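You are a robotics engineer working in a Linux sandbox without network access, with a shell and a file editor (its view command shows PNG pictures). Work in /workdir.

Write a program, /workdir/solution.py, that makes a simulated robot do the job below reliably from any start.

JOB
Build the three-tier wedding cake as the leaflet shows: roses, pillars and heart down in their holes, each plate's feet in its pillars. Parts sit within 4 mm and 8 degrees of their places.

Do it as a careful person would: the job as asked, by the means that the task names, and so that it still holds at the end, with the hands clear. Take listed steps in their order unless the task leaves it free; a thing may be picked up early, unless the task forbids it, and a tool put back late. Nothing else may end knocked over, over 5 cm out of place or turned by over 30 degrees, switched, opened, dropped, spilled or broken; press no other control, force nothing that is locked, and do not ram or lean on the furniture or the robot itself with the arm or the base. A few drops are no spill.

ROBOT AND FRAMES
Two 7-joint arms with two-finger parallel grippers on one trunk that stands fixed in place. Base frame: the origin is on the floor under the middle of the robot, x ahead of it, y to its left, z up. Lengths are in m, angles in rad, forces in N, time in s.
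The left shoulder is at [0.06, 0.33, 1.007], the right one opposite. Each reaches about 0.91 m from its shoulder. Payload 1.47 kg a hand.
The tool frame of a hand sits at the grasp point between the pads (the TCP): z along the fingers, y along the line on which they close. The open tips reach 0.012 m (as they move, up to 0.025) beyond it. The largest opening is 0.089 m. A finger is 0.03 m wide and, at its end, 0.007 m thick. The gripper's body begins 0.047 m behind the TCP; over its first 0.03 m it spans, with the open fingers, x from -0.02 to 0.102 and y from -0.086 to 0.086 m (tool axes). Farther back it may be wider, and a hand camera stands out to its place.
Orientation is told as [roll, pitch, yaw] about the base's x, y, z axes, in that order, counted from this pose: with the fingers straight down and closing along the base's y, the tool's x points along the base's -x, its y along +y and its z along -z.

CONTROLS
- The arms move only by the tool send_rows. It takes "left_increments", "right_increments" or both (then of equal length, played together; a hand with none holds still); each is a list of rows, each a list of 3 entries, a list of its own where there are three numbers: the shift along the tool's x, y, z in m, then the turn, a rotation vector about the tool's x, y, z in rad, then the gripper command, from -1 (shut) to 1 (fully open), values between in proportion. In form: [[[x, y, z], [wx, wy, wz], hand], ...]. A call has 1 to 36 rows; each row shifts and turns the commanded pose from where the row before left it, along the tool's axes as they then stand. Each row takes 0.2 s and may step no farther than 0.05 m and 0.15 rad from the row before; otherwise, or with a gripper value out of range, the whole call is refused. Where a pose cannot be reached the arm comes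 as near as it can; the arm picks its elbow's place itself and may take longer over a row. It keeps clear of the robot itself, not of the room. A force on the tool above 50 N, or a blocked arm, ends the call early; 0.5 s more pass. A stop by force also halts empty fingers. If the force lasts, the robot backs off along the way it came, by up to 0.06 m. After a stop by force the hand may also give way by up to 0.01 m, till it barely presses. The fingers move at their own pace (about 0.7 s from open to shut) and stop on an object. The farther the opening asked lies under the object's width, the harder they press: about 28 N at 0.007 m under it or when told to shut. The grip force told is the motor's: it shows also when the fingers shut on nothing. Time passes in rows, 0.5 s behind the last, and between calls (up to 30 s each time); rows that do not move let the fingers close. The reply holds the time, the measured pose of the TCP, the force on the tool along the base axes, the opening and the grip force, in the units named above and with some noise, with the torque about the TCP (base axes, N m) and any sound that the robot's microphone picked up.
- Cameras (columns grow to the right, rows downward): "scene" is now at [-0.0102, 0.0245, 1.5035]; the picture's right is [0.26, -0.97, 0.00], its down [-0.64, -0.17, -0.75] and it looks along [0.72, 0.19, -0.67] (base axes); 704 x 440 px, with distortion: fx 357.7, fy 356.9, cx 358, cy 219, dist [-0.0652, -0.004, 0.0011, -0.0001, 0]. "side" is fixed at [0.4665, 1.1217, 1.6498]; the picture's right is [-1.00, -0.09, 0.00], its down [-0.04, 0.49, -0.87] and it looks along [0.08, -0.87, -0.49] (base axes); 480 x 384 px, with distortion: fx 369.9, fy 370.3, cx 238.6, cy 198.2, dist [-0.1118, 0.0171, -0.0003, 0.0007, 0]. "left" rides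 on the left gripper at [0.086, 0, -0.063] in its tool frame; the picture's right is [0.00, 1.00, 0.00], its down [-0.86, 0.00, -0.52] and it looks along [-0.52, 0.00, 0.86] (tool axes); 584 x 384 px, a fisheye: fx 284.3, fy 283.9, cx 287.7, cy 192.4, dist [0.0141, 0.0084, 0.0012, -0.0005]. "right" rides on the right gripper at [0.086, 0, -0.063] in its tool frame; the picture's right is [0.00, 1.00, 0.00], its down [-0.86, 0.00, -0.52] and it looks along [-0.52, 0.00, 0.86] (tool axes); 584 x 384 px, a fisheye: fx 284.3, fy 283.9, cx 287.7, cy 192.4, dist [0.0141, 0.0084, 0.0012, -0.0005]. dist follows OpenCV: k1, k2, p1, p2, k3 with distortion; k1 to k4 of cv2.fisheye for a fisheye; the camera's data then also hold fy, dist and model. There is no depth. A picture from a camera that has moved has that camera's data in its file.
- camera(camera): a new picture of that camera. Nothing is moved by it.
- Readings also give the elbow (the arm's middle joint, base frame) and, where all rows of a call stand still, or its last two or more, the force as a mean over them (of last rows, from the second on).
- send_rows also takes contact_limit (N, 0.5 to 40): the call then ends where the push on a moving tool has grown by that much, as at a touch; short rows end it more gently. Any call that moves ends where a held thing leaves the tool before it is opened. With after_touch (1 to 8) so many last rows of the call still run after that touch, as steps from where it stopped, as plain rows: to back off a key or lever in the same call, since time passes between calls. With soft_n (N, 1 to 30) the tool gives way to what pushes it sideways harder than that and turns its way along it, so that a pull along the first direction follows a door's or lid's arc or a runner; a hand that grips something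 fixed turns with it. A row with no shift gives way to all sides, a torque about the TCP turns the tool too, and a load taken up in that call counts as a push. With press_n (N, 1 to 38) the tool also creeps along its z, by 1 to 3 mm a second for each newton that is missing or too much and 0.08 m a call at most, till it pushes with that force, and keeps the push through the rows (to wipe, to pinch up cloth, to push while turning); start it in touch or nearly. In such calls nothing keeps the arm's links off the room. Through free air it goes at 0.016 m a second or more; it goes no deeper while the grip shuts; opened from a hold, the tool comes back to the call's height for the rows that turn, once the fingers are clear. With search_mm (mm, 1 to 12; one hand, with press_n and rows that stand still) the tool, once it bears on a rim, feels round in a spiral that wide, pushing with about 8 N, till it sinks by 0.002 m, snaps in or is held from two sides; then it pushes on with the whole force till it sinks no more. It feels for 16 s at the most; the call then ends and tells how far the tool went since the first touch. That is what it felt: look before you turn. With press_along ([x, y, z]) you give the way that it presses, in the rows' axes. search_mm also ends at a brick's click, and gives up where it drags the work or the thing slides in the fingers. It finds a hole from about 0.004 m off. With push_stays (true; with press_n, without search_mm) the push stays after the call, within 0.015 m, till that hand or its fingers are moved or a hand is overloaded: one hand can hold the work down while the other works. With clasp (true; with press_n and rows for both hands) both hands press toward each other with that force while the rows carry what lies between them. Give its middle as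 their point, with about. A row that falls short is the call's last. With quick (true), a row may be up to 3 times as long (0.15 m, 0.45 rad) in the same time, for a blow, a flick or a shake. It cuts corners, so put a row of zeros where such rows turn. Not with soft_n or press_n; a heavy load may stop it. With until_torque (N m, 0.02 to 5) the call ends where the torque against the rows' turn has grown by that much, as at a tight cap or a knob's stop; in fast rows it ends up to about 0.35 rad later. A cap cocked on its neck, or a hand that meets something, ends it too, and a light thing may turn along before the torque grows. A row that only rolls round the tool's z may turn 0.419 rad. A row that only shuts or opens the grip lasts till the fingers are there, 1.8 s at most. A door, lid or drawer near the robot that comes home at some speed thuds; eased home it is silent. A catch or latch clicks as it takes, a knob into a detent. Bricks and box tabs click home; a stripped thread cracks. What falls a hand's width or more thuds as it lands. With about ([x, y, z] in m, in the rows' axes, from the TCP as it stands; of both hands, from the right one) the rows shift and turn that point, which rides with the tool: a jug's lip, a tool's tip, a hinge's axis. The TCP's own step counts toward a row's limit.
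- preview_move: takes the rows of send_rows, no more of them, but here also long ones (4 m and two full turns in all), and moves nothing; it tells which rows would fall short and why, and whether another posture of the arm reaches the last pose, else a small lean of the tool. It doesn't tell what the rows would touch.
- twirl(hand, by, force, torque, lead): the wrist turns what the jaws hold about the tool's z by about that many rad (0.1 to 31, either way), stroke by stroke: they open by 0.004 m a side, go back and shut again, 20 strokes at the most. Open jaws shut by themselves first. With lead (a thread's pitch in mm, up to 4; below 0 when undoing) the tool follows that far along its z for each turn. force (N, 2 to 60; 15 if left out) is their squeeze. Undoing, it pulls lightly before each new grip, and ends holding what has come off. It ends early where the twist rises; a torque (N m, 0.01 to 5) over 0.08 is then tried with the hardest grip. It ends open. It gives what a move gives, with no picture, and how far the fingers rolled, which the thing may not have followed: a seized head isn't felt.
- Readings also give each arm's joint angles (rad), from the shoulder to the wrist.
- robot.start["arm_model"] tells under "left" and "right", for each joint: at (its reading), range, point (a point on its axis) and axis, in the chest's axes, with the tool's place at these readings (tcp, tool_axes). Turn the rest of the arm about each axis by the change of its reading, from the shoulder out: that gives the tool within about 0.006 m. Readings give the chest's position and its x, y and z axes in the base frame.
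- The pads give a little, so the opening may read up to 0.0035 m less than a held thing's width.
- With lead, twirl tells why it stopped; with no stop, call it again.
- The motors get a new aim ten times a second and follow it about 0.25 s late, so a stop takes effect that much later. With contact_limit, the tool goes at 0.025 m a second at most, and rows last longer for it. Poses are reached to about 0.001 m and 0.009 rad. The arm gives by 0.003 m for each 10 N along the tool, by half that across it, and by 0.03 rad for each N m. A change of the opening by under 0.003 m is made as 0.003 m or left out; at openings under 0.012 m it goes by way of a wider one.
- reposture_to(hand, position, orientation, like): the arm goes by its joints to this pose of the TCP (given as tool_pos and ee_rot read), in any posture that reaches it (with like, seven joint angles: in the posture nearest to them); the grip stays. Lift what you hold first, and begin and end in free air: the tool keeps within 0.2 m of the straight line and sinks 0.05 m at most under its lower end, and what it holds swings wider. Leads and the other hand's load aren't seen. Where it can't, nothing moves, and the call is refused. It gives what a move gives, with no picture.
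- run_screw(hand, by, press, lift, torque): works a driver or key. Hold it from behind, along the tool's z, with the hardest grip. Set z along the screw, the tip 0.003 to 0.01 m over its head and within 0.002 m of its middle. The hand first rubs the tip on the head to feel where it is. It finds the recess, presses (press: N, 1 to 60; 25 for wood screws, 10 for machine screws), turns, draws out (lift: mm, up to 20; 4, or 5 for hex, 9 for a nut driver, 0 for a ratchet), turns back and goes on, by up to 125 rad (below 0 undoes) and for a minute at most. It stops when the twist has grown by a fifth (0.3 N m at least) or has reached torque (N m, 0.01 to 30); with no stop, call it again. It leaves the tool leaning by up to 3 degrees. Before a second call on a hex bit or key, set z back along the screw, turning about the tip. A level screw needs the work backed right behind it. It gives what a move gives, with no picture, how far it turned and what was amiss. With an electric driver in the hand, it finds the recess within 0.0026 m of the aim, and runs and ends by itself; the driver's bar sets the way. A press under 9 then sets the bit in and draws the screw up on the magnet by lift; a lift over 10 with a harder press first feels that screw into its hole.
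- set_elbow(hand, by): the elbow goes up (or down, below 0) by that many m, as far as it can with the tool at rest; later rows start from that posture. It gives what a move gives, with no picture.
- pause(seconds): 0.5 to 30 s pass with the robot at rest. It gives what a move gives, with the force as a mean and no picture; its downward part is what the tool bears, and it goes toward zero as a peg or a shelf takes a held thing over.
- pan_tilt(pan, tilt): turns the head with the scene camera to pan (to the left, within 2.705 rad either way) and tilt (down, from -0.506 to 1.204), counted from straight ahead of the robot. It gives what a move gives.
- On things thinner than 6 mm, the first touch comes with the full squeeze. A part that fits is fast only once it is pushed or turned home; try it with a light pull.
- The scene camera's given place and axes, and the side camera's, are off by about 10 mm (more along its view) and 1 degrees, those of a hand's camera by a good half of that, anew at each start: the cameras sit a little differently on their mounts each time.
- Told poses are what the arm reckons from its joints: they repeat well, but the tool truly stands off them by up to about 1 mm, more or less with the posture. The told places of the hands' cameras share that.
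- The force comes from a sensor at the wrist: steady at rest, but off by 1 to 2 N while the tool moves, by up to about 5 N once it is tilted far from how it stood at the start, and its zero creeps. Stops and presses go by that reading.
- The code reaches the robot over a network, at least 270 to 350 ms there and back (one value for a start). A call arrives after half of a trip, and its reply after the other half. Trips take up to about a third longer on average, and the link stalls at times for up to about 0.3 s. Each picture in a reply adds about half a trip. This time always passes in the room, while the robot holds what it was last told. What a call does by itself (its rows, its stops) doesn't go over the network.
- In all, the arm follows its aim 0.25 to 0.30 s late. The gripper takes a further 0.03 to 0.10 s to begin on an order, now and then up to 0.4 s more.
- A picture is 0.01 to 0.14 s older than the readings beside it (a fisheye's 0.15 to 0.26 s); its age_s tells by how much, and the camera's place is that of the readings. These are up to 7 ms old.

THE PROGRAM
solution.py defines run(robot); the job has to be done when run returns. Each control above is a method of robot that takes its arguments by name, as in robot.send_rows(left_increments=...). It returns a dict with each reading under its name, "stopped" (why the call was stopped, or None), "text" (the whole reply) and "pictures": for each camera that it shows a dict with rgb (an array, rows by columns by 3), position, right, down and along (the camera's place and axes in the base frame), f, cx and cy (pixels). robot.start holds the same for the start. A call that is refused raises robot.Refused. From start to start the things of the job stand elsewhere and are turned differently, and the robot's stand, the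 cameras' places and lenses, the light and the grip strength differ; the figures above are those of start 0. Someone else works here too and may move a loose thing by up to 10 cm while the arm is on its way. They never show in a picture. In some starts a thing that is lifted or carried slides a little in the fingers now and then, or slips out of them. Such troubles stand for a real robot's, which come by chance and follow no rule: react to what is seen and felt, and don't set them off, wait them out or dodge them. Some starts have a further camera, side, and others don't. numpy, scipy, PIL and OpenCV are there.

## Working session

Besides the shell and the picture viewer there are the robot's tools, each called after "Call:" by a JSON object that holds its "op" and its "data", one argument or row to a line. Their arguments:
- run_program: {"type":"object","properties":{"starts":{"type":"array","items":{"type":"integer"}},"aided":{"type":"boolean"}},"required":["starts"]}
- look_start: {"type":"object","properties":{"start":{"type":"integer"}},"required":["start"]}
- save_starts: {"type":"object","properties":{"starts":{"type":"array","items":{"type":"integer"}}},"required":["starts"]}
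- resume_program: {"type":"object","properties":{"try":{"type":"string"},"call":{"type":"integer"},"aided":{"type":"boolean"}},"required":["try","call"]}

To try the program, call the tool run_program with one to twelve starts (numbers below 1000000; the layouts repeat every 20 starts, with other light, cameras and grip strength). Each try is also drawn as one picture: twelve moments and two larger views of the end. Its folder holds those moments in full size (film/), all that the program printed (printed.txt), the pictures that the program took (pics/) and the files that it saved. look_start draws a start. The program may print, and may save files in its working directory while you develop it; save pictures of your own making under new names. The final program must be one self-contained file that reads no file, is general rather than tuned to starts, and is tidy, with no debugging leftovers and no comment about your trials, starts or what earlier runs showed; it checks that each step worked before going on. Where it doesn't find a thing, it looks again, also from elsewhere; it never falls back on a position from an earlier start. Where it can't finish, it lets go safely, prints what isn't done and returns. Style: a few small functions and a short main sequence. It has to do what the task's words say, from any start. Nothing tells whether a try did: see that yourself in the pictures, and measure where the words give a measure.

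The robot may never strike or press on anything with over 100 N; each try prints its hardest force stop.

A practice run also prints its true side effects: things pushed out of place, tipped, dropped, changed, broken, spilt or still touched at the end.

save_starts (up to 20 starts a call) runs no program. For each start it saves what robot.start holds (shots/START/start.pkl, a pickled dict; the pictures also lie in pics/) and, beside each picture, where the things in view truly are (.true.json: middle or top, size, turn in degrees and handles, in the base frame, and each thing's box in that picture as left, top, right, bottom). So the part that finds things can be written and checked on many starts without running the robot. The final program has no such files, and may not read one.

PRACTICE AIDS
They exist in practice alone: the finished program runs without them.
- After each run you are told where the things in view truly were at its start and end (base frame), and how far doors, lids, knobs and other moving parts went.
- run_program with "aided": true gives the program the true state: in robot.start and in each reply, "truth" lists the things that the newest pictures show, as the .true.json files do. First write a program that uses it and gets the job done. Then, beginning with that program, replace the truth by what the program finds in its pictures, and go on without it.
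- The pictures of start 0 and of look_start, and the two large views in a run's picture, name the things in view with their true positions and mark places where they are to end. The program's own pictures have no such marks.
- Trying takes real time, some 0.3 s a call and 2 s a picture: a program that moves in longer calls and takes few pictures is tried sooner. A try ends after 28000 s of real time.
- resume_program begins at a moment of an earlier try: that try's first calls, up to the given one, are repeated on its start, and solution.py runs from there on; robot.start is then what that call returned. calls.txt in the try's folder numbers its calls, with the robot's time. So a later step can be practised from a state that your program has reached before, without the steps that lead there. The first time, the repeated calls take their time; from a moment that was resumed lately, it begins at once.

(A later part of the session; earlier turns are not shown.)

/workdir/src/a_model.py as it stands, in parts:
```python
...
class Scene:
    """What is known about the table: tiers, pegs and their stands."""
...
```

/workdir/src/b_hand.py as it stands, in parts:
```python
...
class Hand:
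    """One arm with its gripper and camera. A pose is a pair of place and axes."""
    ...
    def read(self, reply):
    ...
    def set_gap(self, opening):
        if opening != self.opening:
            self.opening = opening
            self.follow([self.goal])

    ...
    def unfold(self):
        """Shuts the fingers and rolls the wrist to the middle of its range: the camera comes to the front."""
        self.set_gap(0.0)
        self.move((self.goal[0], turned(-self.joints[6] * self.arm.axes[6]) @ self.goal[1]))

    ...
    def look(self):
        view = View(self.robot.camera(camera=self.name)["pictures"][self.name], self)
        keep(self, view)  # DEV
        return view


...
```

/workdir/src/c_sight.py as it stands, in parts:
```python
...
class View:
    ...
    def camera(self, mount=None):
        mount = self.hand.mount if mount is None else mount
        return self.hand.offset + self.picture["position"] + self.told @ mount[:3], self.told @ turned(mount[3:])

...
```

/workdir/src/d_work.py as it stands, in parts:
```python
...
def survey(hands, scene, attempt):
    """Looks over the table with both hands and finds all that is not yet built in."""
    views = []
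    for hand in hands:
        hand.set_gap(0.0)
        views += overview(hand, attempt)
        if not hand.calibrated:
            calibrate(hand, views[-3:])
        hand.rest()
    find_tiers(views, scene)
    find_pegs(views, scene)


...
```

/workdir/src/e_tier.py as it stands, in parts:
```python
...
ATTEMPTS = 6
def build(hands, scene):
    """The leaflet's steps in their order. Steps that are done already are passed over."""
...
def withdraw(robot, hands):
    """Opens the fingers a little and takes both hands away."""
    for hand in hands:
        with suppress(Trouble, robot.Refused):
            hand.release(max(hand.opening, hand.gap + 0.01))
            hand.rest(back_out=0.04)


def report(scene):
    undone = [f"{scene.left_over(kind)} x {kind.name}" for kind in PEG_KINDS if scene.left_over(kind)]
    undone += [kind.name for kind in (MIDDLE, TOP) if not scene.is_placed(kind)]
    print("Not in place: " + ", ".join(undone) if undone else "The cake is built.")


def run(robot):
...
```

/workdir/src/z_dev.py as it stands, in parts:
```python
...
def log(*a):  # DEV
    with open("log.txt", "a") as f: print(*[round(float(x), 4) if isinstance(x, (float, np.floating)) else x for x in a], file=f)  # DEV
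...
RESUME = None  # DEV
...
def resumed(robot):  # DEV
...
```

```bash
cd /workdir; cat src/e_tier.py src/z_dev.py
```

```text
# ---------------------------------------------------------------- tiers

SLOWLY = dict(step=0.004, turn=0.04)


class Rim:
    """The place on a standing tier's plate where a hand takes it, and the hand's poses there.

    The riser is so low that the hand has to come in steeply, with the fingers passing beside the cake.
    """

    BITE = 0.027  # how far the lower finger's inner edge reaches past the rim
    STEEP, GAP = radians(34), 0.0267
    LEAN = radians(16.5)  # of a tier that rests on its riser's edge and the mat

    def __init__(self, hand, tier):
        self.side, self.heading = hand.side, -hand.side * radians(32)
        plate, cake = tier.kind.plate, tier.kind.cake + 0.0024
        reach = self.BITE * np.cos(self.STEEP) + self.GAP * np.sin(self.STEEP)
        slant = np.arccos((plate ** 2 + reach ** 2 - cake ** 2) / (2 * plate * reach))
        self.inward = level(self.heading - self.side * slant)
        self.beside = level(self.heading - self.side * np.pi / 2)
        self.span = plate + tier.kind.riser - 0.003
        self.edge = tier.at - tier.kind.height * UP + (self.span - plate) * self.inward + 0.002 * self.beside
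        self.tipped = np.arcsin(0.026 / self.span)
        self.leaning = self.span - 2 * plate + RISER_HEIGHT / np.sin(self.LEAN)
        self.slide = self.push = self.swing = 0.0  # of the plate, and of the fingers on the plate

    def pose(self, gap=PLATE_THICKNESS, pitch=0.0, tip=0.0, under=0.0):
        """The lower finger under the rim, with the plate tipped over the riser's far edge."""
        tipped = turned(np.cross(UP, self.inward) * tip)
        rim = self.edge - (self.span - self.slide - self.push) * tipped @ self.inward - under * UP
        axes = tipped @ aim(self.heading - self.side * self.swing, np.pi / 2 - pitch, -self.side * np.pi / 2)
        return rim - axes @ [-FINGER_HALF_WIDTH, -self.side * gap / 2, tip_length(gap) - self.BITE], axes


def watch(hand, target):
    """Takes up a pose that shows a tier's top at this place, and looks."""
    hand.travel(facing(target, aim(hand.heading_to(target), radians(52)), 0.21, up=13))
    hand.set_gap(0.0)
    return hand.look()


def measure_tier(view, tier, loose=False):
    """A tier's pose from a view of it. Only a loose one may lean or stand at another height."""
    rough = search_tier(view, tier.kind, grid(tier.at, 0.11, 0.001), tier.yaw) if tier.kind.pillars else None
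    if rough:
        tier = shifted(tier, np.r_[(rough.at - tier.at) * [1, 1, loose], 0, 0, rough.yaw - tier.yaw])
    rise, lean = (0.005, 0.05) if loose and rough else (0.0002, 1e-4)
    for within in (0.007 if rough else 0.02, 0.004):
        sightings = sight_holes(view, tier, within)
        if not sightings:
            raise Trouble(f"the {tier.kind.name} is not where it should be")
        tier = fit_tier(tier, sightings, np.array([0.01, 0.01, rise, lean, lean, 0.05]))
    if not tier.kind.pillars:
        tier.axes = turned((garland_yaw(view, tier) - tier.yaw) * UP) @ tier.axes
    log("measured", tier.kind.name, tier.at, np.degrees(turn_of(tier.axes)), len(sightings), abs(misfit(tier, sightings)).max())  # DEV
    return tier


def measure_sockets(view, below, pillar):
    """The middle of the four pillars' tops."""
    shifts = grid(pillar.height * UP, 0.026, 0.0003)
    score = np.mean([socket_score(view, pillar, hole + shifts) for hole in below.pillar_holes()], axis=0)
    value, shift = peak(score * (norm(shifts[..., :2], axis=-1) < 0.01), shifts)
    log("sockets", value, shift * 1e3)  # DEV
    if value < 0.35:
        raise Trouble(f"the {pillar.name}s are not where they should be")
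    return below.at + shift


def pinch_rim(hand, rim):
    """Brings the fingers over and under the rim, shuts them and tips the tier up."""
    place, axes = rim.pose(rim.GAP, rim.STEEP, under=0.0015)
    outside = place - 0.027 * rim.beside
    hand.set_gap(rim.GAP)
    hand.travel((outside + 0.1 * UP, axes))
    hand.move((outside, axes), step=0.015)
    hand.move((place, axes), step=0.003)
    hand.look()  # DEV
    hand.set_gap(0.0)
    hand.move(rim.pose(tip=rim.tipped), **SLOWLY)


def slide_tier(hand, rim, lean):
    """Slides the tipped tier over its riser's edge till it leans on the mat, or back again."""
    for part, tip in ((0.5, radians(15)), (1.0, rim.LEAN) if lean else (0.0, rim.tipped)):
        rim.slide = part * rim.leaning
        hand.move(rim.pose(tip=tip), **SLOWLY)


def deepen_bite(hand, rim):
    """Takes the leaning tier's rim again over its whole width, till a trial lift leaves it firm."""
    for push in (0.008, 0.011, 0.014):
        poses = []
        for rim.push, rim.swing in np.linspace((rim.push, rim.swing), (push, radians(12)), 4):
            poses.append(rim.pose(0.012, radians(3), rim.LEAN, under=0.0025))
        hand.opening = 0.012
        hand.move(*poses, step=0.002, turn=0.025)
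        hand.opening = 0.0
        hand.move(rim.pose(tip=rim.LEAN))
        hand.move(rim.pose(tip=radians(9), under=-0.02), **SLOWLY)
        log("NOTE bite", push, hand.gap) if push > 0.008 or hand.gap > 0.0042 else None  # DEV
        if hand.gap < 0.0044:
            return
        hand.move(rim.pose(tip=rim.LEAN), **SLOWLY)


def lift_tier(hand, tier, rim):
    """Lifts the pinched tier level. Returns where it is likely to be then."""
    if tier.kind is MIDDLE:
        slide_tier(hand, rim, lean=True)
        deepen_bite(hand, rim)
    hand.move(rim.pose(under=-0.05), **SLOWLY)
    if not 0.002 < hand.gap < 0.0052:
        hand.look()  # DEV
        hand.move(rim.pose(tip=rim.LEAN if rim.slide else rim.tipped), **SLOWLY)
        raise Trouble(f"the {tier.kind.name} is not held firmly")
    lifted = Tier(tier.kind, tier.at + (rim.slide + rim.push + 0.008) * rim.inward + 0.05 * UP,
                  tier.yaw + hand.side * radians(6))
    radius, height = tier.kind.plate, tier.kind.height
    outline = box_points((-radius, radius), (-radius, radius), (-height - FOOT_LENGTH, -height))
    outline = lifted.at + outline[norm(outline[:, :2], axis=1) < radius + 0.005]
    hand.load, hand.load_points = tier, (outline - hand.place) @ hand.axes
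    return lifted


def put_back(hand, rim):
    """Stands the tier on its riser again and draws the fingers out."""
    if hand.load:
        hand.carry(rim.pose(under=-0.05))
        hand.move(rim.pose(tip=rim.LEAN if rim.slide else rim.tipped), **SLOWLY)
    if rim.slide:
        rim.push = 0.004
        slide_tier(hand, rim, lean=False)
    hand.release(rim.GAP)
    hand.move(rim.pose(rim.GAP, rim.STEEP), **SLOWLY)
    hand.move((hand.goal[0] - 0.03 * rim.inward, hand.goal[1]), step=0.006)


def bringing(hand, tier, goal, shift):
    """The hand's pose that brings the tier it holds to a goal, shifted by so much."""
    turn = goal.axes @ tier.axes.T
    return goal.at + shift - turn @ (tier.at - hand.goal[0]), turn @ hand.goal[1]


def seat_tier(hand, helper, lifted, goal):
    """Lowers the held tier's feet into the sockets, steered by the other hand's camera, and lets go."""
    shift = 0.022 * UP
    hand.carry(bringing(hand, lifted, goal, shift))
    for offset in probe_offsets()[:7]:
        for rise in (0.012, 0.009):
            seen = measure_tier(helper.look(), shifted(goal, np.r_[shift, 0, 0, 0]), loose=True)
            log("  held", (hand.axes.T @ (seen.at - hand.place) * 1e3).round(1))  # DEV
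            hand.look() if rise > 0.01 else None  # DEV
            shift = offset + rise * UP
            hand.move(bringing(hand, seen, goal, shift), step=0.004, turn=0.02)
        hovering, down = hand.goal, hand.raised(-0.012)
        hand.follow(between(hovering, down, 0.001, 1), contact_limit=4)
        log("tier down", (hand.place - down[0] - 0.003 * UP) * 1e3)  # DEV
        if hand.place[2] - down[0][2] < 0.0045:
            hand.set_gap(0.014)
            seen = measure_tier(helper.look(), goal, loose=True)
            log("tier error", (seen.at - goal.at) * 1e3)  # DEV
            if norm(seen.at - goal.at) < 0.0035 and norm(turn_of(seen.axes @ goal.axes.T)[:2]) < radians(1.5):
                return seen
            hand.set_gap(0.0)
        hand.move(hovering, **SLOWLY)
    raise Trouble(f"the {goal.kind.name}'s feet did not go into the pillars")


def place_tier(hands, tier, below, pillar):
    """Stands a tier on the pillars of the one below, or else back on its riser."""
    if tier.placed:
        return
    log("=== tier", tier.kind.name)  # DEV
    hand, helper = nearer_first(hands, tier.at)
    tier.settle(measure_tier(watch(hand, tier.at), tier))
    view = watch(helper, below.at + (pillar.height + tier.kind.height - 0.005) * UP)
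    goal = Tier(tier.kind, measure_sockets(view, below, pillar) + tier.kind.height * UP, below.yaw)
    rim = Rim(hand, tier)
    pinch_rim(hand, rim)
    try:
        seen = seat_tier(hand, helper, lift_tier(hand, tier, rim), goal)
    except Trouble:
        put_back(hand, rim)
        raise
    tier.settle(seen)
    tier.at[2], tier.placed = goal.at[2], True
    hand.release(0.014)
    outward = level(bearing(hand.place - tier.at))
    hand.move((hand.goal[0] + 0.05 * outward, hand.goal[1]), step=0.008)
    if norm(measure_tier(helper.look(), tier, loose=True).at - tier.at) > 0.004:
        raise Trouble(f"the {tier.kind.name} shifted as the hand left it")
    checkpoint(hands, tier.kind.name)  # DEV


# ---------------------------------------------------------------- the job

ATTEMPTS = 6


def build(hands, scene):
    """The leaflet's steps in their order. Steps that are done already are passed over."""
    bottom, middle, top = (scene.tiers[kind] for kind in (BOTTOM, MIDDLE, TOP))
    fill_holes(hands, bottom, {0: RED, 1: PINK, 2: PINK, 3: PINK, 4: PINK})
    fill_holes(hands, bottom, dict.fromkeys(range(5, 9), LONG))
    place_tier(hands, middle, bottom, LONG)
    fill_holes(hands, middle, dict.fromkeys(range(4), YELLOW))
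    fill_holes(hands, middle, dict.fromkeys(range(4, 8), SHORT))
    place_tier(hands, top, middle, SHORT)
    fill_holes(hands, top, {0: HEART})


def withdraw(robot, hands):
    """Opens the fingers a little and takes both hands away."""
    for hand in hands:
        with suppress(Trouble, robot.Refused):
            hand.release(max(hand.opening, hand.gap + 0.01))
            hand.rest(back_out=0.04)


def report(scene):
    undone = [f"{scene.left_over(kind)} x {kind.name}" for kind in PEG_KINDS if scene.left_over(kind)]
    undone += [kind.name for kind in (MIDDLE, TOP) if not scene.is_placed(kind)]
    print("Not in place: " + ", ".join(undone) if undone else "The cake is built.")


def run(robot):
    scene = Scene()
    hands = resumed(robot) if RESUME else [Hand(robot, name, scene) for name in ("left", "right")]
    scene = hands[0].scene
    for attempt in range(ATTEMPTS):
        try:
            for hand in hands:
                if not hand.calibrated and attempt == 0: hand.unfold()
            if attempt or not RESUME: survey(hands, scene, attempt)
            build(hands, scene)
            break
        except (Trouble, robot.Refused) as trouble:
            print("Trouble:", trouble)
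            log("TROUBLE", trouble)  # DEV
            for hand in hands: hand.look()  # DEV
            robot.camera(camera="scene")  # DEV
        finally:
            withdraw(robot, hands)
    report(scene)




import pickle  # DEV
np.set_printoptions(precision=4, suppress=True, linewidth=220)  # DEV
KEPT = [0]  # DEV
def log(*a):  # DEV
    with open("log.txt", "a") as f: print(*[round(float(x), 4) if isinstance(x, (float, np.floating)) else x for x in a], file=f)  # DEV
def keep(hand, view):  # DEV
    KEPT[0] += 1; log("   picture", KEPT[0], hand.name)  # DEV
    pickle.dump(dict(picture=view.picture, name=hand.name, pose=hand.pose, gap=hand.gap, mount=hand.mount, offset=hand.offset, white=hand.white), open("v%03d.pkl" % KEPT[0], "wb"))  # DEV
RESUME = None  # DEV
def checkpoint(hands, name):  # DEV
    sc = hands[0].scene  # DEV
    d = dict(mat=sc.mat, stands=sc.stands, tiers=[(t.kind.name, t.at, t.axes, t.placed, {n: k.name for n, k in t.pegs.items()}) for t in sc.tiers.values()], pegs=[(p.kind.name, p.at, p.yaw) for p in sc.pegs],  # DEV
             hands=[(h.mount, h.offset, h.white, h.opening, h.arm.__dict__) for h in hands])  # DEV
    pickle.dump(d, open("state_%s.pkl" % name.replace(" ", "_"), "wb")); log("CHECKPOINT", name, max(h.reply["clock"] for h in hands))  # DEV
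def resumed(robot):  # DEV
    import base64; d = pickle.loads(base64.b64decode(RESUME)); sc = Scene(); sc.mat, sc.stands = d["mat"], d["stands"]  # DEV
    K = {k.name: k for k in (RED, PINK, YELLOW, LONG, SHORT, HEART, BOTTOM, MIDDLE, TOP)}  # DEV
    for n, at, axes, placed, pegs in d["tiers"]: t = sc.tiers[K[n]] = Tier(K[n], at, 0); t.axes, t.placed, t.pegs = axes, placed, {i: K[k] for i, k in pegs.items()}  # DEV
    for n, at, yaw in d["pegs"]: p = Peg(K[n], at); p.yaw = yaw; sc.pegs.append(p)  # DEV
    hands, reply = [], robot.pause(seconds=0.5)  # DEV
    for name, (mount, offset, white, opening, arm) in zip(("left", "right"), d["hands"]):  # DEV
        h = Hand.__new__(Hand); h.robot, h.name, h.scene, h.mount, h.offset, h.white, h.opening = robot, name, sc, mount, offset, white, opening  # DEV
        h.calibrated = True; h.arm = Arm.__new__(Arm); h.arm.__dict__ = arm; h.side = h.arm.side; h.load, h.load_points = None, np.zeros((0, 3)); h.read(reply); h.goal = h.pose; hands.append(h)  # DEV
    return hands  # DEV
```

```bash
cd /workdir; python - <<'E'
import re
p='src/e_tier.py'; s=open(p).read()
old=s[s.index("def run(robot):"):]
new='''def run(robot):
    if RESUME: return run_resumed(robot)  # DEV
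    scene = Scene()
    hands = [Hand(robot, name, scene) for name in ("left", "right")]
    for attempt in range(ATTEMPTS):
        try:
            survey(hands, scene, attempt)
            build(hands, scene)
            break
        except (Trouble, robot.Refused) as trouble:
            print("Trouble:", trouble)
            log("TROUBLE", trouble)  # DEV
            for hand in hands: hand.look()  # DEV
            robot.camera(camera="scene")  # DEV
        finally:
            withdraw(robot, hands)
    report(scene)
'''
s=s.replace(old,new); open(p,'w').write(s)
p='src/d_work.py'; s=open(p).read()
s=s.replace('''    views = []
    for hand in hands:
        hand.set_gap(0.0)
        views += overview''','''    views = []
    for hand in hands:
        hand.set_gap(0.0)
        if attempt == 0:
            hand.unfold()
    for hand in hands:
        views += overview''')
open(p,'w').write(s)
p='src/b_hand.py'; s=open(p).read()
s=s.replace('''        """Shuts the fingers and rolls the wrist to the middle of its range: the camera comes to the front."""
        self.set_gap(0.0)
''','''        """Rolls the wrist to the middle of its range: the camera comes to the front."""
''')
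open(p,'w').write(s)
p='src/z_dev.py'; s=open(p).read()
s+='''def run_resumed(robot):  # DEV
    hands = resumed(robot); scene = hands[0].scene  # DEV
    for attempt in range(ATTEMPTS):  # DEV
        try:  # DEV
            if attempt: survey(hands, scene, attempt)  # DEV
            build(hands, scene); break  # DEV
        except (Trouble, robot.Refused) as trouble:  # DEV
            print("Trouble:", trouble); log("TROUBLE", trouble)  # DEV
            for hand in hands: hand.look()  # DEV
            robot.camera(camera="scene")  # DEV
        finally:  # DEV
            withdraw(robot, hands)  # DEV
    report(scene)  # DEV
'''
open(p,'w').write(s)
E
./mk.sh; cat dev/sum.py; cat dev/res.py
```

```text
1251 solution.py
import sys,glob,re
for d in sorted(glob.glob('/workdir/runs/%s_start*'%sys.argv[1]), key=lambda d:int(d.split('start')[1])):
    L=open(d+'/log.txt').read().split('\n'); out=[]; cur=None
    for l in L:
        if l.startswith('=== peg'): cur=[l.split()[2][0].upper()+':']; out.append(cur)
        elif l.startswith('=== tier'): cur=['T:']; out.append(cur)
        elif l.startswith('try') and cur and len(cur)>1: cur.append('/')
        elif l.startswith('probe'): cur.append('%d,'%round(float(re.search(r'\] short (\S+)',l).group(1))))
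        elif l.startswith('tier down'): cur.append('dn%.1f'%float(l.strip(']').split()[-1]))
        elif l.startswith('tier error'): cur.append('err'+','.join('%.1f'%float(x) for x in l[12:].strip('[] ').split()))
        elif re.match(r'TROUBLE|REFUSED|route falls|AGAIN|NOTE',l): out.append(['<'+l[:70]+'>']); cur=[''];out.append(cur)
        elif 'held thing left' in l: out.append(['<SLIP>']); cur=[''];out.append(cur)
    print(d.split('start')[1], ' '.join(''.join(c).rstrip(',') for c in out if not re.fullmatch(r'[A-Z]:-?[012],',''.join(c))))
import base64,sys,os
run,n=sys.argv[1:3]; d=f'/workdir/runs/{run}/'
os.system('cd /workdir; ./mk.sh '+' '.join(sys.argv[3:]))
open('/workdir/solution.py','a').write('RESUME = %r\n' % base64.b64encode(open(d+'state_%s.pkl'%n,'rb').read()))
t=[float(l.split()[-1]) for l in open(d+'log.txt') if l.startswith('CHECKPOINT '+n.replace('_',' '))][-1]
print([l.strip() for l in open(d+'calls.txt') if abs(float(l.split()[1])-t)<0.06])
```

Call:
{"op": "run_program", "data": {
  "starts": [21,28,30,35,36,37,38,39,40,43,44,45]
}}

```text
start 21: the program ran to its end; ended at 751 s after 452 calls; force stops 0; side effects: none; picture: runs/027_start21/film.png
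truly, at the start (base frame, m): bottom cake tier middle [0.775, 0.032, 0.779], turned -91.0 degrees; pink sugar rose middle [0.619, -0.371, 0.762], turned -91.0 degrees; pink sugar rose middle [0.62, -0.311, 0.762], turned -91.0 degrees; pink sugar rose middle [0.621, -0.251, 0.762], turned -91.0 degrees; pink sugar rose middle [0.622, -0.191, 0.762], turned -91.0 degrees; large red sugar rose middle [0.623, -0.131, 0.765], turned -91.0 degrees; long pillar middle [0.682, 0.208, 0.783], turned -91.0 degrees; long pillar middle [0.683, 0.27, 0.783], turned -91.0 degrees; long pillar middle [0.684, 0.332, 0.783], turned -91.0 degrees; long pillar middle [0.684, 0.394, 0.783], turned -91.0 degrees; middle cake tier middle [0.823, 0.296, 0.79], turned -91.0 degrees; small yellow sugar rose middle [0.689, -0.372, 0.76], turned -91.0 degrees; small yellow sugar rose middle [0.69, -0.312, 0.76], turned -91.0 degrees; small yellow sugar rose middle [0.691, -0.252, 0.76], turned -91.0 degrees; small yellow sugar rose middle [0.692, -0.192, 0.76], turned -91.0 degrees; short pillar middle [0.617, 0.209, 0.773], turned -91.0 degrees
truly, at the end (base frame, m): bottom cake tier middle [0.775, 0.032, 0.779], turned -91.0 degrees; pink sugar rose middle [0.696, 0.033, 0.822], turned -57.0 degrees; pink sugar rose middle [0.774, -0.047, 0.822], turned -71.0 degrees; pink sugar rose middle [0.776, 0.11, 0.822], turned -67.0 degrees; pink sugar rose middle [0.854, 0.031, 0.822], turned -80.0 degrees; large red sugar rose middle [0.775, 0.032, 0.825], turned -82.0 degrees; long pillar middle [0.811, -0.005, 0.843], turned -116.0 degrees; long pillar middle [0.812, 0.068, 0.843], turned -111.0 degrees; long pillar middle [0.738, -0.004, 0.843], turned -124.0 degrees; long pillar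 middle [0.739, 0.07, 0.843], turned -118.0 degrees; middle cake tier middle [0.776, 0.032, 0.913], turned -91.0 degrees; small yellow sugar rose middle [0.724, 0.034, 0.945], turned -59.0 degrees; small yellow sugar rose middle [0.775, -0.02, 0.945], turned -70.0 degrees; small yellow sugar rose middle [0.777, 0.085, 0.945], turned -69.0 degrees; short pillar middle [0.801, 0.007, 0.958], turned -77.0 degrees; short pillar middle [0.802, 0.058, 0.958], turned -99.0 degrees
The cake is built.

start 28: the program ran to its end; ended at 804 s after 476 calls; force stops 0; side effects: none; picture: runs/027_start28/film.png
truly, at the start (base frame, m): bottom cake tier middle [0.775, 0.047, 0.779], turned -90.0 degrees; pink sugar rose middle [0.626, -0.358, 0.762], turned -90.0 degrees; pink sugar rose middle [0.626, -0.298, 0.762], turned -90.0 degrees; pink sugar rose middle [0.626, -0.238, 0.762], turned -90.0 degrees; pink sugar rose middle [0.626, -0.178, 0.762], turned -90.0 degrees; large red sugar rose middle [0.625, -0.118, 0.765], turned -90.0 degrees; long pillar middle [0.679, 0.222, 0.783], turned -90.0 degrees; long pillar middle [0.679, 0.284, 0.783], turned -90.0 degrees; long pillar middle [0.679, 0.346, 0.783], turned -90.0 degrees; long pillar middle [0.679, 0.408, 0.783], turned -90.0 degrees; middle cake tier middle [0.819, 0.312, 0.79], turned -90.0 degrees; small yellow sugar rose middle [0.696, -0.358, 0.76], turned -90.0 degrees; small yellow sugar rose middle [0.696, -0.298, 0.76], turned -90.0 degrees; small yellow sugar rose middle [0.696, -0.238, 0.76], turned -90.0 degrees; small yellow sugar rose middle [0.696, -0.178, 0.76], turned -90.0 degrees; short pillar middle [0.614, 0.222, 0.773], turned -90.0 degrees
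truly, at the end (base frame, m): bottom cake tier middle [0.775, 0.047, 0.779], turned -90.0 degrees; pink sugar rose middle [0.696, 0.047, 0.822], turned -56.0 degrees; pink sugar rose middle [0.776, -0.031, 0.822], turned -70.0 degrees; pink sugar rose middle [0.775, 0.127, 0.822], turned -67.0 degrees; pink sugar rose middle [0.855, 0.048, 0.822], turned -79.0 degrees; large red sugar rose middle [0.776, 0.048, 0.825], turned -82.0 degrees; long pillar middle [0.812, 0.01, 0.843], turned -115.0 degrees; long pillar middle [0.812, 0.084, 0.843], turned -97.0 degrees; long pillar middle [0.739, 0.01, 0.843], turned -117.0 degrees; long pillar middle [0.738, 0.084, 0.843], turned -118.0 degrees; middle cake tier middle [0.776, 0.047, 0.913], turned -90.0 degrees; small yellow sugar rose middle [0.724, 0.047, 0.945], turned -58.0 degrees; small yellow sugar rose middle [0.776, -0.004, 0.945], turned -68.0 degrees; small yellow sugar rose middle [0.776, 0.099, 0.945], turned -68.0 degrees; short pillar middle [0.802, 0.022, 0.958], turned -75.0 degrees; short pillar middle [0.802, 0.073, 0.958], turned -97.0 degrees
The cake is built.

start 30: the program ran to its end; ended at 825 s after 498 calls; force stops 0; side effects: none; picture: runs/027_start30/film.png
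truly, at the start (base frame, m): bottom cake tier middle [0.781, 0.055, 0.779], turned -89.0 degrees; pink sugar rose middle [0.637, -0.353, 0.762], turned -89.0 degrees; pink sugar rose middle [0.636, -0.293, 0.762], turned -89.0 degrees; pink sugar rose middle [0.636, -0.233, 0.762], turned -89.0 degrees; pink sugar rose middle [0.635, -0.173, 0.762], turned -89.0 degrees; large red sugar rose middle [0.634, -0.113, 0.765], turned -89.0 degrees; long pillar middle [0.683, 0.228, 0.783], turned -89.0 degrees; long pillar middle [0.682, 0.29, 0.783], turned -89.0 degrees; long pillar middle [0.681, 0.352, 0.783], turned -89.0 degrees; long pillar middle [0.68, 0.414, 0.783], turned -89.0 degrees; middle cake tier middle [0.822, 0.32, 0.79], turned -89.0 degrees; small yellow sugar rose middle [0.707, -0.352, 0.76], turned -89.0 degrees; small yellow sugar rose middle [0.706, -0.292, 0.76], turned -89.0 degrees; small yellow sugar rose middle [0.706, -0.232, 0.76], turned -89.0 degrees; small yellow sugar rose middle [0.705, -0.172, 0.76], turned -89.0 degrees; short pillar middle [0.618, 0.227, 0.773], turned -89.0 degrees
truly, at the end (base frame, m): bottom cake tier middle [0.781, 0.055, 0.779], turned -89.0 degrees; pink sugar rose middle [0.701, 0.054, 0.822], turned -55.0 degrees; pink sugar rose middle [0.783, -0.024, 0.822], turned -70.0 degrees; pink sugar rose middle [0.78, 0.134, 0.822], turned -67.0 degrees; pink sugar rose middle [0.861, 0.056, 0.822], turned -98.0 degrees; large red sugar rose middle [0.781, 0.055, 0.825], turned -80.0 degrees; long pillar middle [0.818, 0.018, 0.843], turned -114.0 degrees; long pillar middle [0.817, 0.092, 0.843], turned -95.0 degrees; long pillar middle [0.744, 0.017, 0.843], turned -116.0 degrees; long pillar middle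 [0.743, 0.091, 0.843], turned -116.0 degrees; middle cake tier middle [0.78, 0.054, 0.913], turned -89.0 degrees; small yellow sugar rose middle [0.728, 0.053, 0.945], turned -49.0 degrees; small yellow sugar rose middle [0.782, 0.003, 0.945], turned -67.0 degrees; small yellow sugar rose middle [0.779, 0.107, 0.945], turned -66.0 degrees; short pillar middle [0.807, 0.029, 0.958], turned -71.0 degrees; short pillar middle [0.806, 0.08, 0.958], turned -101.0 degrees
The cake is built.

start 35: the program ran to its end; ended at 1220 s after 780 calls; force stops 0; side effects: none; picture: runs/027_start35/film.png
truly, at the start (base frame, m): bottom cake tier middle [0.775, 0.021, 0.779], turned -91.0 degrees; pink sugar rose middle [0.615, -0.38, 0.762], turned -91.0 degrees; pink sugar rose middle [0.617, -0.32, 0.762], turned -91.0 degrees; pink sugar rose middle [0.618, -0.26, 0.762], turned -91.0 degrees; pink sugar rose middle [0.62, -0.2, 0.762], turned -91.0 degrees; large red sugar rose middle [0.621, -0.14, 0.765], turned -91.0 degrees; long pillar middle [0.685, 0.199, 0.783], turned -91.0 degrees; long pillar middle [0.686, 0.261, 0.783], turned -91.0 degrees; long pillar middle [0.688, 0.322, 0.783], turned -91.0 degrees; long pillar middle [0.689, 0.384, 0.783], turned -91.0 degrees; middle cake tier middle [0.827, 0.285, 0.79], turned -91.0 degrees; small yellow sugar rose middle [0.685, -0.382, 0.76], turned -91.0 degrees; small yellow sugar rose middle [0.687, -0.322, 0.76], turned -91.0 degrees; small yellow sugar rose middle [0.688, -0.262, 0.76], turned -91.0 degrees; small yellow sugar rose middle [0.69, -0.202, 0.76], turned -91.0 degrees; short pillar middle [0.62, 0.2, 0.773], turned -91.0 degrees
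truly, at the end (base frame, m): bottom cake tier middle [0.775, 0.021, 0.779], turned -91.0 degrees; pink sugar rose middle [0.697, 0.024, 0.822], turned -57.0 degrees; pink sugar rose middle [0.773, -0.057, 0.822], turned -71.0 degrees; pink sugar rose middle [0.777, 0.101, 0.822], turned -69.0 degrees; pink sugar rose middle [0.855, 0.02, 0.822], turned -81.0 degrees; large red sugar rose middle [0.775, 0.021, 0.825], turned -77.0 degrees; long pillar middle [0.812, -0.017, 0.843], turned -117.0 degrees; long pillar middle [0.813, 0.06, 0.844], turned -108.0 degrees; long pillar middle [0.737, -0.015, 0.843], turned -119.0 degrees; long pillar middle [0.739, 0.061, 0.843], turned -119.0 degrees; middle cake tier middle [0.777, 0.029, 0.917], turned -90.0 degrees; small yellow sugar rose middle [0.724, 0.033, 0.948], turned -57.0 degrees; small yellow sugar rose middle [0.776, -0.019, 0.953], turned -70.0 degrees; small yellow sugar rose middle [0.776, 0.083, 0.944], turned -68.0 degrees; small yellow sugar rose middle [0.828, 0.033, 0.948], turned -88.0 degrees; short pillar middle [0.802, 0.009, 0.964], turned -75.0 degrees
Trouble: the left arm did not arrive (out of reach)
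Trouble: the left arm did not arrive (out of reach)
Trouble: the top tier's feet did not go into the pillars
Trouble: the top tier's feet did not go into the pillars
Trouble: the right arm did not arrive (stopped in row 11 (right hand): the held thing left the tool; the commanded pose is now the measured one)
Trouble: the top tier was not found
Not in place: 1 x heart, top tier

start 36: the program ran to its end; ended at 750 s after 449 calls; force stops 0; side effects: none; picture: runs/027_start36/film.png
truly, at the start (base frame, m): bottom cake tier middle [0.786, 0.042, 0.779], turned -90.0 degrees; pink sugar rose middle [0.639, -0.364, 0.762], turned -90.0 degrees; pink sugar rose middle [0.639, -0.304, 0.762], turned -90.0 degrees; pink sugar rose middle [0.638, -0.244, 0.762], turned -90.0 degrees; pink sugar rose middle [0.638, -0.184, 0.762], turned -90.0 degrees; large red sugar rose middle [0.637, -0.124, 0.765], turned -90.0 degrees; long pillar middle [0.689, 0.216, 0.783], turned -90.0 degrees; long pillar middle [0.689, 0.278, 0.783], turned -90.0 degrees; long pillar middle [0.688, 0.34, 0.783], turned -90.0 degrees; long pillar middle [0.688, 0.402, 0.783], turned -90.0 degrees; middle cake tier middle [0.829, 0.308, 0.79], turned -90.0 degrees; small yellow sugar rose middle [0.709, -0.363, 0.76], turned -90.0 degrees; small yellow sugar rose middle [0.709, -0.303, 0.76], turned -90.0 degrees; small yellow sugar rose middle [0.708, -0.243, 0.76], turned -90.0 degrees; small yellow sugar rose middle [0.708, -0.183, 0.76], turned -90.0 degrees; short pillar middle [0.624, 0.216, 0.773], turned -90.0 degrees
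truly, at the end (base frame, m): bottom cake tier middle [0.786, 0.042, 0.779], turned -90.0 degrees; pink sugar rose middle [0.707, 0.042, 0.822], turned -56.0 degrees; pink sugar rose middle [0.787, -0.036, 0.822], turned -71.0 degrees; pink sugar rose middle [0.786, 0.121, 0.822], turned -66.0 degrees; pink sugar rose middle [0.865, 0.043, 0.822], turned -79.0 degrees; large red sugar rose middle [0.786, 0.042, 0.825], turned -82.0 degrees; long pillar middle [0.823, 0.006, 0.843], turned -117.0 degrees; long pillar middle [0.823, 0.08, 0.843], turned -109.0 degrees; long pillar middle [0.75, 0.005, 0.843], turned -116.0 degrees; long pillar middle [0.749, 0.079, 0.843], turned -117.0 degrees; middle cake tier middle [0.786, 0.042, 0.913], turned -89.0 degrees; small yellow sugar rose middle [0.734, 0.041, 0.945], turned -57.0 degrees; small yellow sugar rose middle [0.787, -0.009, 0.945], turned -67.0 degrees; small yellow sugar rose middle [0.785, 0.094, 0.945], turned -67.0 degrees; short pillar middle [0.812, 0.017, 0.958], turned -89.0 degrees; short pillar middle [0.811, 0.068, 0.958], turned -93.0 degrees
The cake is built.

start 37: the program ran to its end; ended at 776 s after 461 calls; force stops 0; side effects: none; picture: runs/027_start37/film.png
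truly, at the start (base frame, m): bottom cake tier middle [0.785, 0.027, 0.779], turned -91.0 degrees; pink sugar rose middle [0.628, -0.375, 0.762], turned -91.0 degrees; pink sugar rose middle [0.629, -0.315, 0.762], turned -91.0 degrees; pink sugar rose middle [0.63, -0.255, 0.762], turned -91.0 degrees; pink sugar rose middle [0.631, -0.195, 0.762], turned -91.0 degrees; large red sugar rose middle [0.632, -0.135, 0.765], turned -91.0 degrees; long pillar middle [0.694, 0.204, 0.783], turned -91.0 degrees; long pillar middle [0.695, 0.266, 0.783], turned -91.0 degrees; long pillar middle [0.696, 0.328, 0.783], turned -91.0 degrees; long pillar middle [0.697, 0.39, 0.783], turned -91.0 degrees; middle cake tier middle [0.835, 0.291, 0.79], turned -91.0 degrees; small yellow sugar rose middle [0.698, -0.377, 0.76], turned -91.0 degrees; small yellow sugar rose middle [0.699, -0.317, 0.76], turned -91.0 degrees; small yellow sugar rose middle [0.7, -0.257, 0.76], turned -91.0 degrees; small yellow sugar rose middle [0.701, -0.197, 0.76], turned -91.0 degrees; short pillar middle [0.629, 0.205, 0.773], turned -91.0 degrees
truly, at the end (base frame, m): bottom cake tier middle [0.785, 0.027, 0.779], turned -91.0 degrees; pink sugar rose middle [0.706, 0.028, 0.822], turned -57.0 degrees; pink sugar rose middle [0.784, -0.052, 0.822], turned -72.0 degrees; pink sugar rose middle [0.787, 0.107, 0.822], turned -68.0 degrees; pink sugar rose middle [0.865, 0.025, 0.822], turned -75.0 degrees; large red sugar rose middle [0.786, 0.027, 0.825], turned -84.0 degrees; long pillar middle [0.822, -0.011, 0.843], turned -116.0 degrees; long pillar middle [0.823, 0.063, 0.843], turned -93.0 degrees; long pillar middle [0.748, -0.01, 0.843], turned -118.0 degrees; long pillar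 middle [0.749, 0.064, 0.843], turned -117.0 degrees; middle cake tier middle [0.786, 0.026, 0.913], turned -91.0 degrees; small yellow sugar rose middle [0.734, 0.027, 0.945], turned -51.0 degrees; small yellow sugar rose middle [0.786, -0.026, 0.945], turned -70.0 degrees; small yellow sugar rose middle [0.788, 0.077, 0.945], turned -70.0 degrees; short pillar middle [0.812, -0.001, 0.958], turned -76.0 degrees; short pillar middle [0.812, 0.05, 0.958], turned -97.0 degrees
The cake is built.

start 38: the program ran to its end; ended at 778 s after 452 calls; force stops 0; side effects: none; picture: runs/027_start38/film.png
truly, at the start (base frame, m): bottom cake tier middle [0.777, 0.035, 0.779], turned -90.0 degrees; pink sugar rose middle [0.627, -0.37, 0.762], turned -90.0 degrees; pink sugar rose middle [0.627, -0.31, 0.762], turned -90.0 degrees; pink sugar rose middle [0.627, -0.25, 0.762], turned -90.0 degrees; pink sugar rose middle [0.627, -0.19, 0.762], turned -90.0 degrees; large red sugar rose middle [0.627, -0.13, 0.765], turned -90.0 degrees; long pillar middle [0.682, 0.21, 0.783], turned -90.0 degrees; long pillar middle [0.682, 0.272, 0.783], turned -90.0 degrees; long pillar middle [0.682, 0.334, 0.783], turned -90.0 degrees; long pillar middle [0.682, 0.396, 0.783], turned -90.0 degrees; middle cake tier middle [0.822, 0.3, 0.79], turned -90.0 degrees; small yellow sugar rose middle [0.697, -0.37, 0.76], turned -90.0 degrees; small yellow sugar rose middle [0.697, -0.31, 0.76], turned -90.0 degrees; small yellow sugar rose middle [0.697, -0.25, 0.76], turned -90.0 degrees; small yellow sugar rose middle [0.697, -0.19, 0.76], turned -90.0 degrees; short pillar middle [0.617, 0.21, 0.773], turned -90.0 degrees
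truly, at the end (base frame, m): bottom cake tier middle [0.777, 0.035, 0.779], turned -90.0 degrees; pink sugar rose middle [0.698, 0.034, 0.822], turned -57.0 degrees; pink sugar rose middle [0.777, -0.045, 0.822], turned -70.0 degrees; pink sugar rose middle [0.777, 0.114, 0.822], turned -67.0 degrees; pink sugar rose middle [0.857, 0.035, 0.822], turned -80.0 degrees; large red sugar rose middle [0.778, 0.034, 0.825], turned -82.0 degrees; long pillar middle [0.813, -0.003, 0.843], turned -114.0 degrees; long pillar middle [0.813, 0.071, 0.843], turned -110.0 degrees; long pillar middle [0.74, -0.002, 0.843], turned -117.0 degrees; long pillar middle [0.74, 0.071, 0.843], turned -118.0 degrees; middle cake tier middle [0.776, 0.034, 0.913], turned -90.0 degrees; small yellow sugar rose middle [0.724, 0.034, 0.945], turned -57.0 degrees; small yellow sugar rose middle [0.777, -0.018, 0.945], turned -68.0 degrees; small yellow sugar rose middle [0.776, 0.087, 0.945], turned -67.0 degrees; short pillar middle [0.803, 0.008, 0.958], turned -75.0 degrees; short pillar middle [0.802, 0.059, 0.958], turned -89.0 degrees
The cake is built.

start 39: the program ran to its end; ended at 755 s after 448 calls; force stops 0; side effects: none; picture: runs/027_start39/film.png
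truly, at the start (base frame, m): bottom cake tier middle [0.774, 0.04, 0.779], turned -90.0 degrees; pink sugar rose middle [0.622, -0.364, 0.762], turned -90.0 degrees; pink sugar rose middle [0.622, -0.304, 0.762], turned -90.0 degrees; pink sugar rose middle [0.622, -0.244, 0.762], turned -90.0 degrees; pink sugar rose middle [0.623, -0.184, 0.762], turned -90.0 degrees; large red sugar rose middle [0.623, -0.124, 0.765], turned -90.0 degrees; long pillar middle [0.68, 0.215, 0.783], turned -90.0 degrees; long pillar middle [0.681, 0.277, 0.783], turned -90.0 degrees; long pillar middle [0.681, 0.339, 0.783], turned -90.0 degrees; long pillar middle [0.682, 0.401, 0.783], turned -90.0 degrees; middle cake tier middle [0.821, 0.304, 0.79], turned -90.0 degrees; small yellow sugar rose middle [0.692, -0.365, 0.76], turned -90.0 degrees; small yellow sugar rose middle [0.692, -0.305, 0.76], turned -90.0 degrees; small yellow sugar rose middle [0.692, -0.245, 0.76], turned -90.0 degrees; small yellow sugar rose middle [0.693, -0.185, 0.76], turned -90.0 degrees; short pillar middle [0.615, 0.216, 0.773], turned -90.0 degrees
truly, at the end (base frame, m): bottom cake tier middle [0.774, 0.04, 0.779], turned -90.0 degrees; pink sugar rose middle [0.696, 0.04, 0.822], turned -57.0 degrees; pink sugar rose middle [0.774, -0.039, 0.822], turned -71.0 degrees; pink sugar rose middle [0.775, 0.119, 0.822], turned -67.0 degrees; pink sugar rose middle [0.854, 0.039, 0.822], turned -86.0 degrees; large red sugar rose middle [0.775, 0.04, 0.825], turned -82.0 degrees; long pillar middle [0.811, 0.002, 0.843], turned -115.0 degrees; long pillar middle [0.812, 0.076, 0.843], turned -110.0 degrees; long pillar middle [0.738, 0.003, 0.843], turned -117.0 degrees; long pillar middle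 [0.738, 0.076, 0.843], turned -119.0 degrees; middle cake tier middle [0.775, 0.039, 0.913], turned -90.0 degrees; small yellow sugar rose middle [0.723, 0.039, 0.945], turned -58.0 degrees; small yellow sugar rose middle [0.776, -0.014, 0.945], turned -69.0 degrees; small yellow sugar rose middle [0.775, 0.09, 0.945], turned -69.0 degrees; short pillar middle [0.801, 0.013, 0.958], turned -75.0 degrees; short pillar middle [0.801, 0.064, 0.958], turned -96.0 degrees
The cake is built.

start 40: the program ran to its end; ended at 788 s after 452 calls; force stops 0; side effects: none; picture: runs/027_start40/film.png
truly, at the start (base frame, m): bottom cake tier middle [0.777, 0.057, 0.779], turned -90.0 degrees; pink sugar rose middle [0.626, -0.348, 0.762], turned -90.0 degrees; pink sugar rose middle [0.626, -0.288, 0.762], turned -90.0 degrees; pink sugar rose middle [0.627, -0.228, 0.762], turned -90.0 degrees; pink sugar rose middle [0.627, -0.168, 0.762], turned -90.0 degrees; large red sugar rose middle [0.627, -0.108, 0.765], turned -90.0 degrees; long pillar middle [0.683, 0.232, 0.783], turned -90.0 degrees; long pillar middle [0.683, 0.294, 0.783], turned -90.0 degrees; long pillar middle [0.683, 0.356, 0.783], turned -90.0 degrees; long pillar middle [0.683, 0.418, 0.783], turned -90.0 degrees; middle cake tier middle [0.823, 0.322, 0.79], turned -90.0 degrees; small yellow sugar rose middle [0.696, -0.348, 0.76], turned -90.0 degrees; small yellow sugar rose middle [0.696, -0.288, 0.76], turned -90.0 degrees; small yellow sugar rose middle [0.697, -0.228, 0.76], turned -90.0 degrees; small yellow sugar rose middle [0.697, -0.168, 0.76], turned -90.0 degrees; short pillar middle [0.618, 0.232, 0.773], turned -90.0 degrees
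truly, at the end (base frame, m): bottom cake tier middle [0.777, 0.057, 0.779], turned -90.0 degrees; pink sugar rose middle [0.699, 0.057, 0.822], turned -57.0 degrees; pink sugar rose middle [0.778, -0.022, 0.822], turned -71.0 degrees; pink sugar rose middle [0.778, 0.136, 0.822], turned -68.0 degrees; long pillar middle [0.814, 0.02, 0.843], turned -102.0 degrees; long pillar middle [0.741, 0.02, 0.843], turned -124.0 degrees; long pillar middle [0.741, 0.094, 0.843], turned -118.0 degrees; middle cake tier middle [0.778, 0.058, 0.913], turned -90.0 degrees; small yellow sugar rose middle [0.725, 0.058, 0.945], turned -59.0 degrees; small yellow sugar rose middle [0.779, 0.007, 0.945], turned -70.0 degrees; small yellow sugar rose middle [0.778, 0.109, 0.945], turned -72.0 degrees; short pillar middle [0.752, 0.032, 0.958], turned -129.0 degrees; short pillar middle [0.753, 0.083, 0.958], turned -103.0 degrees; top cake tier middle [0.779, 0.057, 1.015], turned -90.0 degrees; gold heart topper middle [0.778, 0.056, 1.062], turned -90.0 degrees
The cake is built.

start 43: the program ran to its end; ended at 795 s after 449 calls; force stops 0; side effects: none; picture: runs/027_start43/film.png
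truly, at the start (base frame, m): bottom cake tier middle [0.776, 0.03, 0.779], turned -92.0 degrees; pink sugar rose middle [0.614, -0.37, 0.762], turned -92.0 degrees; pink sugar rose middle [0.615, -0.31, 0.762], turned -92.0 degrees; pink sugar rose middle [0.617, -0.25, 0.762], turned -92.0 degrees; pink sugar rose middle [0.619, -0.19, 0.762], turned -92.0 degrees; large red sugar rose middle [0.621, -0.13, 0.765], turned -92.0 degrees; long pillar middle [0.686, 0.208, 0.783], turned -92.0 degrees; long pillar middle [0.688, 0.27, 0.783], turned -92.0 degrees; long pillar middle [0.69, 0.332, 0.783], turned -92.0 degrees; long pillar middle [0.692, 0.394, 0.783], turned -92.0 degrees; middle cake tier middle [0.829, 0.294, 0.79], turned -92.0 degrees; small yellow sugar rose middle [0.684, -0.372, 0.76], turned -92.0 degrees; small yellow sugar rose middle [0.685, -0.312, 0.76], turned -92.0 degrees; small yellow sugar rose middle [0.687, -0.252, 0.76], turned -92.0 degrees; small yellow sugar rose middle [0.689, -0.192, 0.76], turned -92.0 degrees; short pillar middle [0.621, 0.21, 0.773], turned -92.0 degrees
truly, at the end (base frame, m): bottom cake tier middle [0.776, 0.03, 0.779], turned -92.0 degrees; pink sugar rose middle [0.698, 0.033, 0.822], turned -58.0 degrees; pink sugar rose middle [0.774, -0.049, 0.822], turned -72.0 degrees; pink sugar rose middle [0.779, 0.109, 0.822], turned -69.0 degrees; pink sugar rose middle [0.856, 0.028, 0.822], turned -82.0 degrees; large red sugar rose middle [0.777, 0.031, 0.825], turned -84.0 degrees; long pillar middle [0.812, -0.007, 0.843], turned -104.0 degrees; long pillar middle [0.814, 0.066, 0.843], turned -112.0 degrees; long pillar middle [0.739, -0.005, 0.843], turned -118.0 degrees; long pillar middle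 [0.741, 0.068, 0.843], turned -119.0 degrees; middle cake tier middle [0.776, 0.031, 0.913], turned -92.0 degrees; small yellow sugar rose middle [0.724, 0.033, 0.945], turned -59.0 degrees; small yellow sugar rose middle [0.774, -0.021, 0.945], turned -70.0 degrees; small yellow sugar rose middle [0.777, 0.083, 0.945], turned -69.0 degrees; short pillar middle [0.801, 0.005, 0.958], turned -78.0 degrees; short pillar middle [0.803, 0.056, 0.958], turned -105.0 degrees
The cake is built.

start 44: the program ran to its end; ended at 737 s after 451 calls; force stops 0; side effects: none; picture: runs/027_start44/film.png
truly, at the start (base frame, m): bottom cake tier middle [0.777, 0.035, 0.779], turned -90.0 degrees; pink sugar rose middle [0.627, -0.37, 0.762], turned -90.0 degrees; pink sugar rose middle [0.627, -0.31, 0.762], turned -90.0 degrees; pink sugar rose middle [0.627, -0.25, 0.762], turned -90.0 degrees; pink sugar rose middle [0.627, -0.19, 0.762], turned -90.0 degrees; large red sugar rose middle [0.627, -0.13, 0.765], turned -90.0 degrees; long pillar middle [0.682, 0.21, 0.783], turned -90.0 degrees; long pillar middle [0.682, 0.272, 0.783], turned -90.0 degrees; long pillar middle [0.682, 0.334, 0.783], turned -90.0 degrees; long pillar middle [0.682, 0.396, 0.783], turned -90.0 degrees; middle cake tier middle [0.822, 0.3, 0.79], turned -90.0 degrees; small yellow sugar rose middle [0.697, -0.37, 0.76], turned -90.0 degrees; small yellow sugar rose middle [0.697, -0.31, 0.76], turned -90.0 degrees; small yellow sugar rose middle [0.697, -0.25, 0.76], turned -90.0 degrees; small yellow sugar rose middle [0.697, -0.19, 0.76], turned -90.0 degrees; short pillar middle [0.617, 0.21, 0.773], turned -90.0 degrees
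truly, at the end (base frame, m): bottom cake tier middle [0.777, 0.035, 0.779], turned -90.0 degrees; pink sugar rose middle [0.699, 0.034, 0.822], turned -57.0 degrees; pink sugar rose middle [0.778, -0.044, 0.822], turned -70.0 degrees; pink sugar rose middle [0.778, 0.114, 0.822], turned -68.0 degrees; pink sugar rose middle [0.857, 0.034, 0.822], turned -80.0 degrees; large red sugar rose middle [0.778, 0.035, 0.825], turned -81.0 degrees; long pillar middle [0.814, -0.002, 0.843], turned -101.0 degrees; long pillar middle [0.814, 0.072, 0.843], turned -109.0 degrees; long pillar middle [0.74, -0.003, 0.843], turned -133.0 degrees; long pillar middle [0.74, 0.071, 0.843], turned -118.0 degrees; middle cake tier middle [0.777, 0.034, 0.913], turned -89.0 degrees; small yellow sugar rose middle [0.725, 0.034, 0.945], turned -56.0 degrees; small yellow sugar rose middle [0.779, -0.017, 0.945], turned -68.0 degrees; small yellow sugar rose middle [0.777, 0.086, 0.945], turned -67.0 degrees; short pillar middle [0.803, 0.009, 0.958], turned -71.0 degrees; short pillar middle [0.803, 0.06, 0.958], turned -96.0 degrees
The cake is built.

start 45: the program ran to its end; ended at 771 s after 445 calls; force stops 0; side effects: none; picture: runs/027_start45/film.png
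truly, at the start (base frame, m): bottom cake tier middle [0.777, 0.035, 0.779], turned -90.0 degrees; pink sugar rose middle [0.627, -0.37, 0.762], turned -90.0 degrees; pink sugar rose middle [0.627, -0.31, 0.762], turned -90.0 degrees; pink sugar rose middle [0.627, -0.25, 0.762], turned -90.0 degrees; pink sugar rose middle [0.627, -0.19, 0.762], turned -90.0 degrees; large red sugar rose middle [0.627, -0.13, 0.765], turned -90.0 degrees; long pillar middle [0.682, 0.21, 0.783], turned -90.0 degrees; long pillar middle [0.682, 0.272, 0.783], turned -90.0 degrees; long pillar middle [0.682, 0.334, 0.783], turned -90.0 degrees; long pillar middle [0.682, 0.396, 0.783], turned -90.0 degrees; middle cake tier middle [0.822, 0.3, 0.79], turned -90.0 degrees; small yellow sugar rose middle [0.697, -0.37, 0.76], turned -90.0 degrees; small yellow sugar rose middle [0.697, -0.31, 0.76], turned -90.0 degrees; small yellow sugar rose middle [0.697, -0.25, 0.76], turned -90.0 degrees; small yellow sugar rose middle [0.697, -0.19, 0.76], turned -90.0 degrees; short pillar middle [0.617, 0.21, 0.773], turned -90.0 degrees
truly, at the end (base frame, m): bottom cake tier middle [0.777, 0.035, 0.779], turned -90.0 degrees; pink sugar rose middle [0.698, 0.035, 0.822], turned -57.0 degrees; pink sugar rose middle [0.777, -0.043, 0.822], turned -70.0 degrees; pink sugar rose middle [0.777, 0.115, 0.822], turned -67.0 degrees; pink sugar rose middle [0.856, 0.035, 0.822], turned -80.0 degrees; long pillar middle [0.814, -0.001, 0.843], turned -115.0 degrees; long pillar middle [0.814, 0.072, 0.843], turned -109.0 degrees; long pillar middle [0.741, -0.002, 0.843], turned -116.0 degrees; long pillar middle [0.74, 0.072, 0.843], turned -118.0 degrees; middle cake tier middle [0.778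, 0.036, 0.913], turned -90.0 degrees; small yellow sugar rose middle [0.725, 0.036, 0.945], turned -56.0 degrees; small yellow sugar rose middle [0.778, -0.016, 0.945], turned -68.0 degrees; small yellow sugar rose middle [0.778, 0.089, 0.945], turned -67.0 degrees; short pillar middle [0.804, 0.01, 0.958], turned -75.0 degrees; short pillar middle [0.804, 0.061, 0.958], turned -96.0 degrees; short pillar middle [0.753, 0.01, 0.958], turned -127.0 degrees
The cake is built.
```

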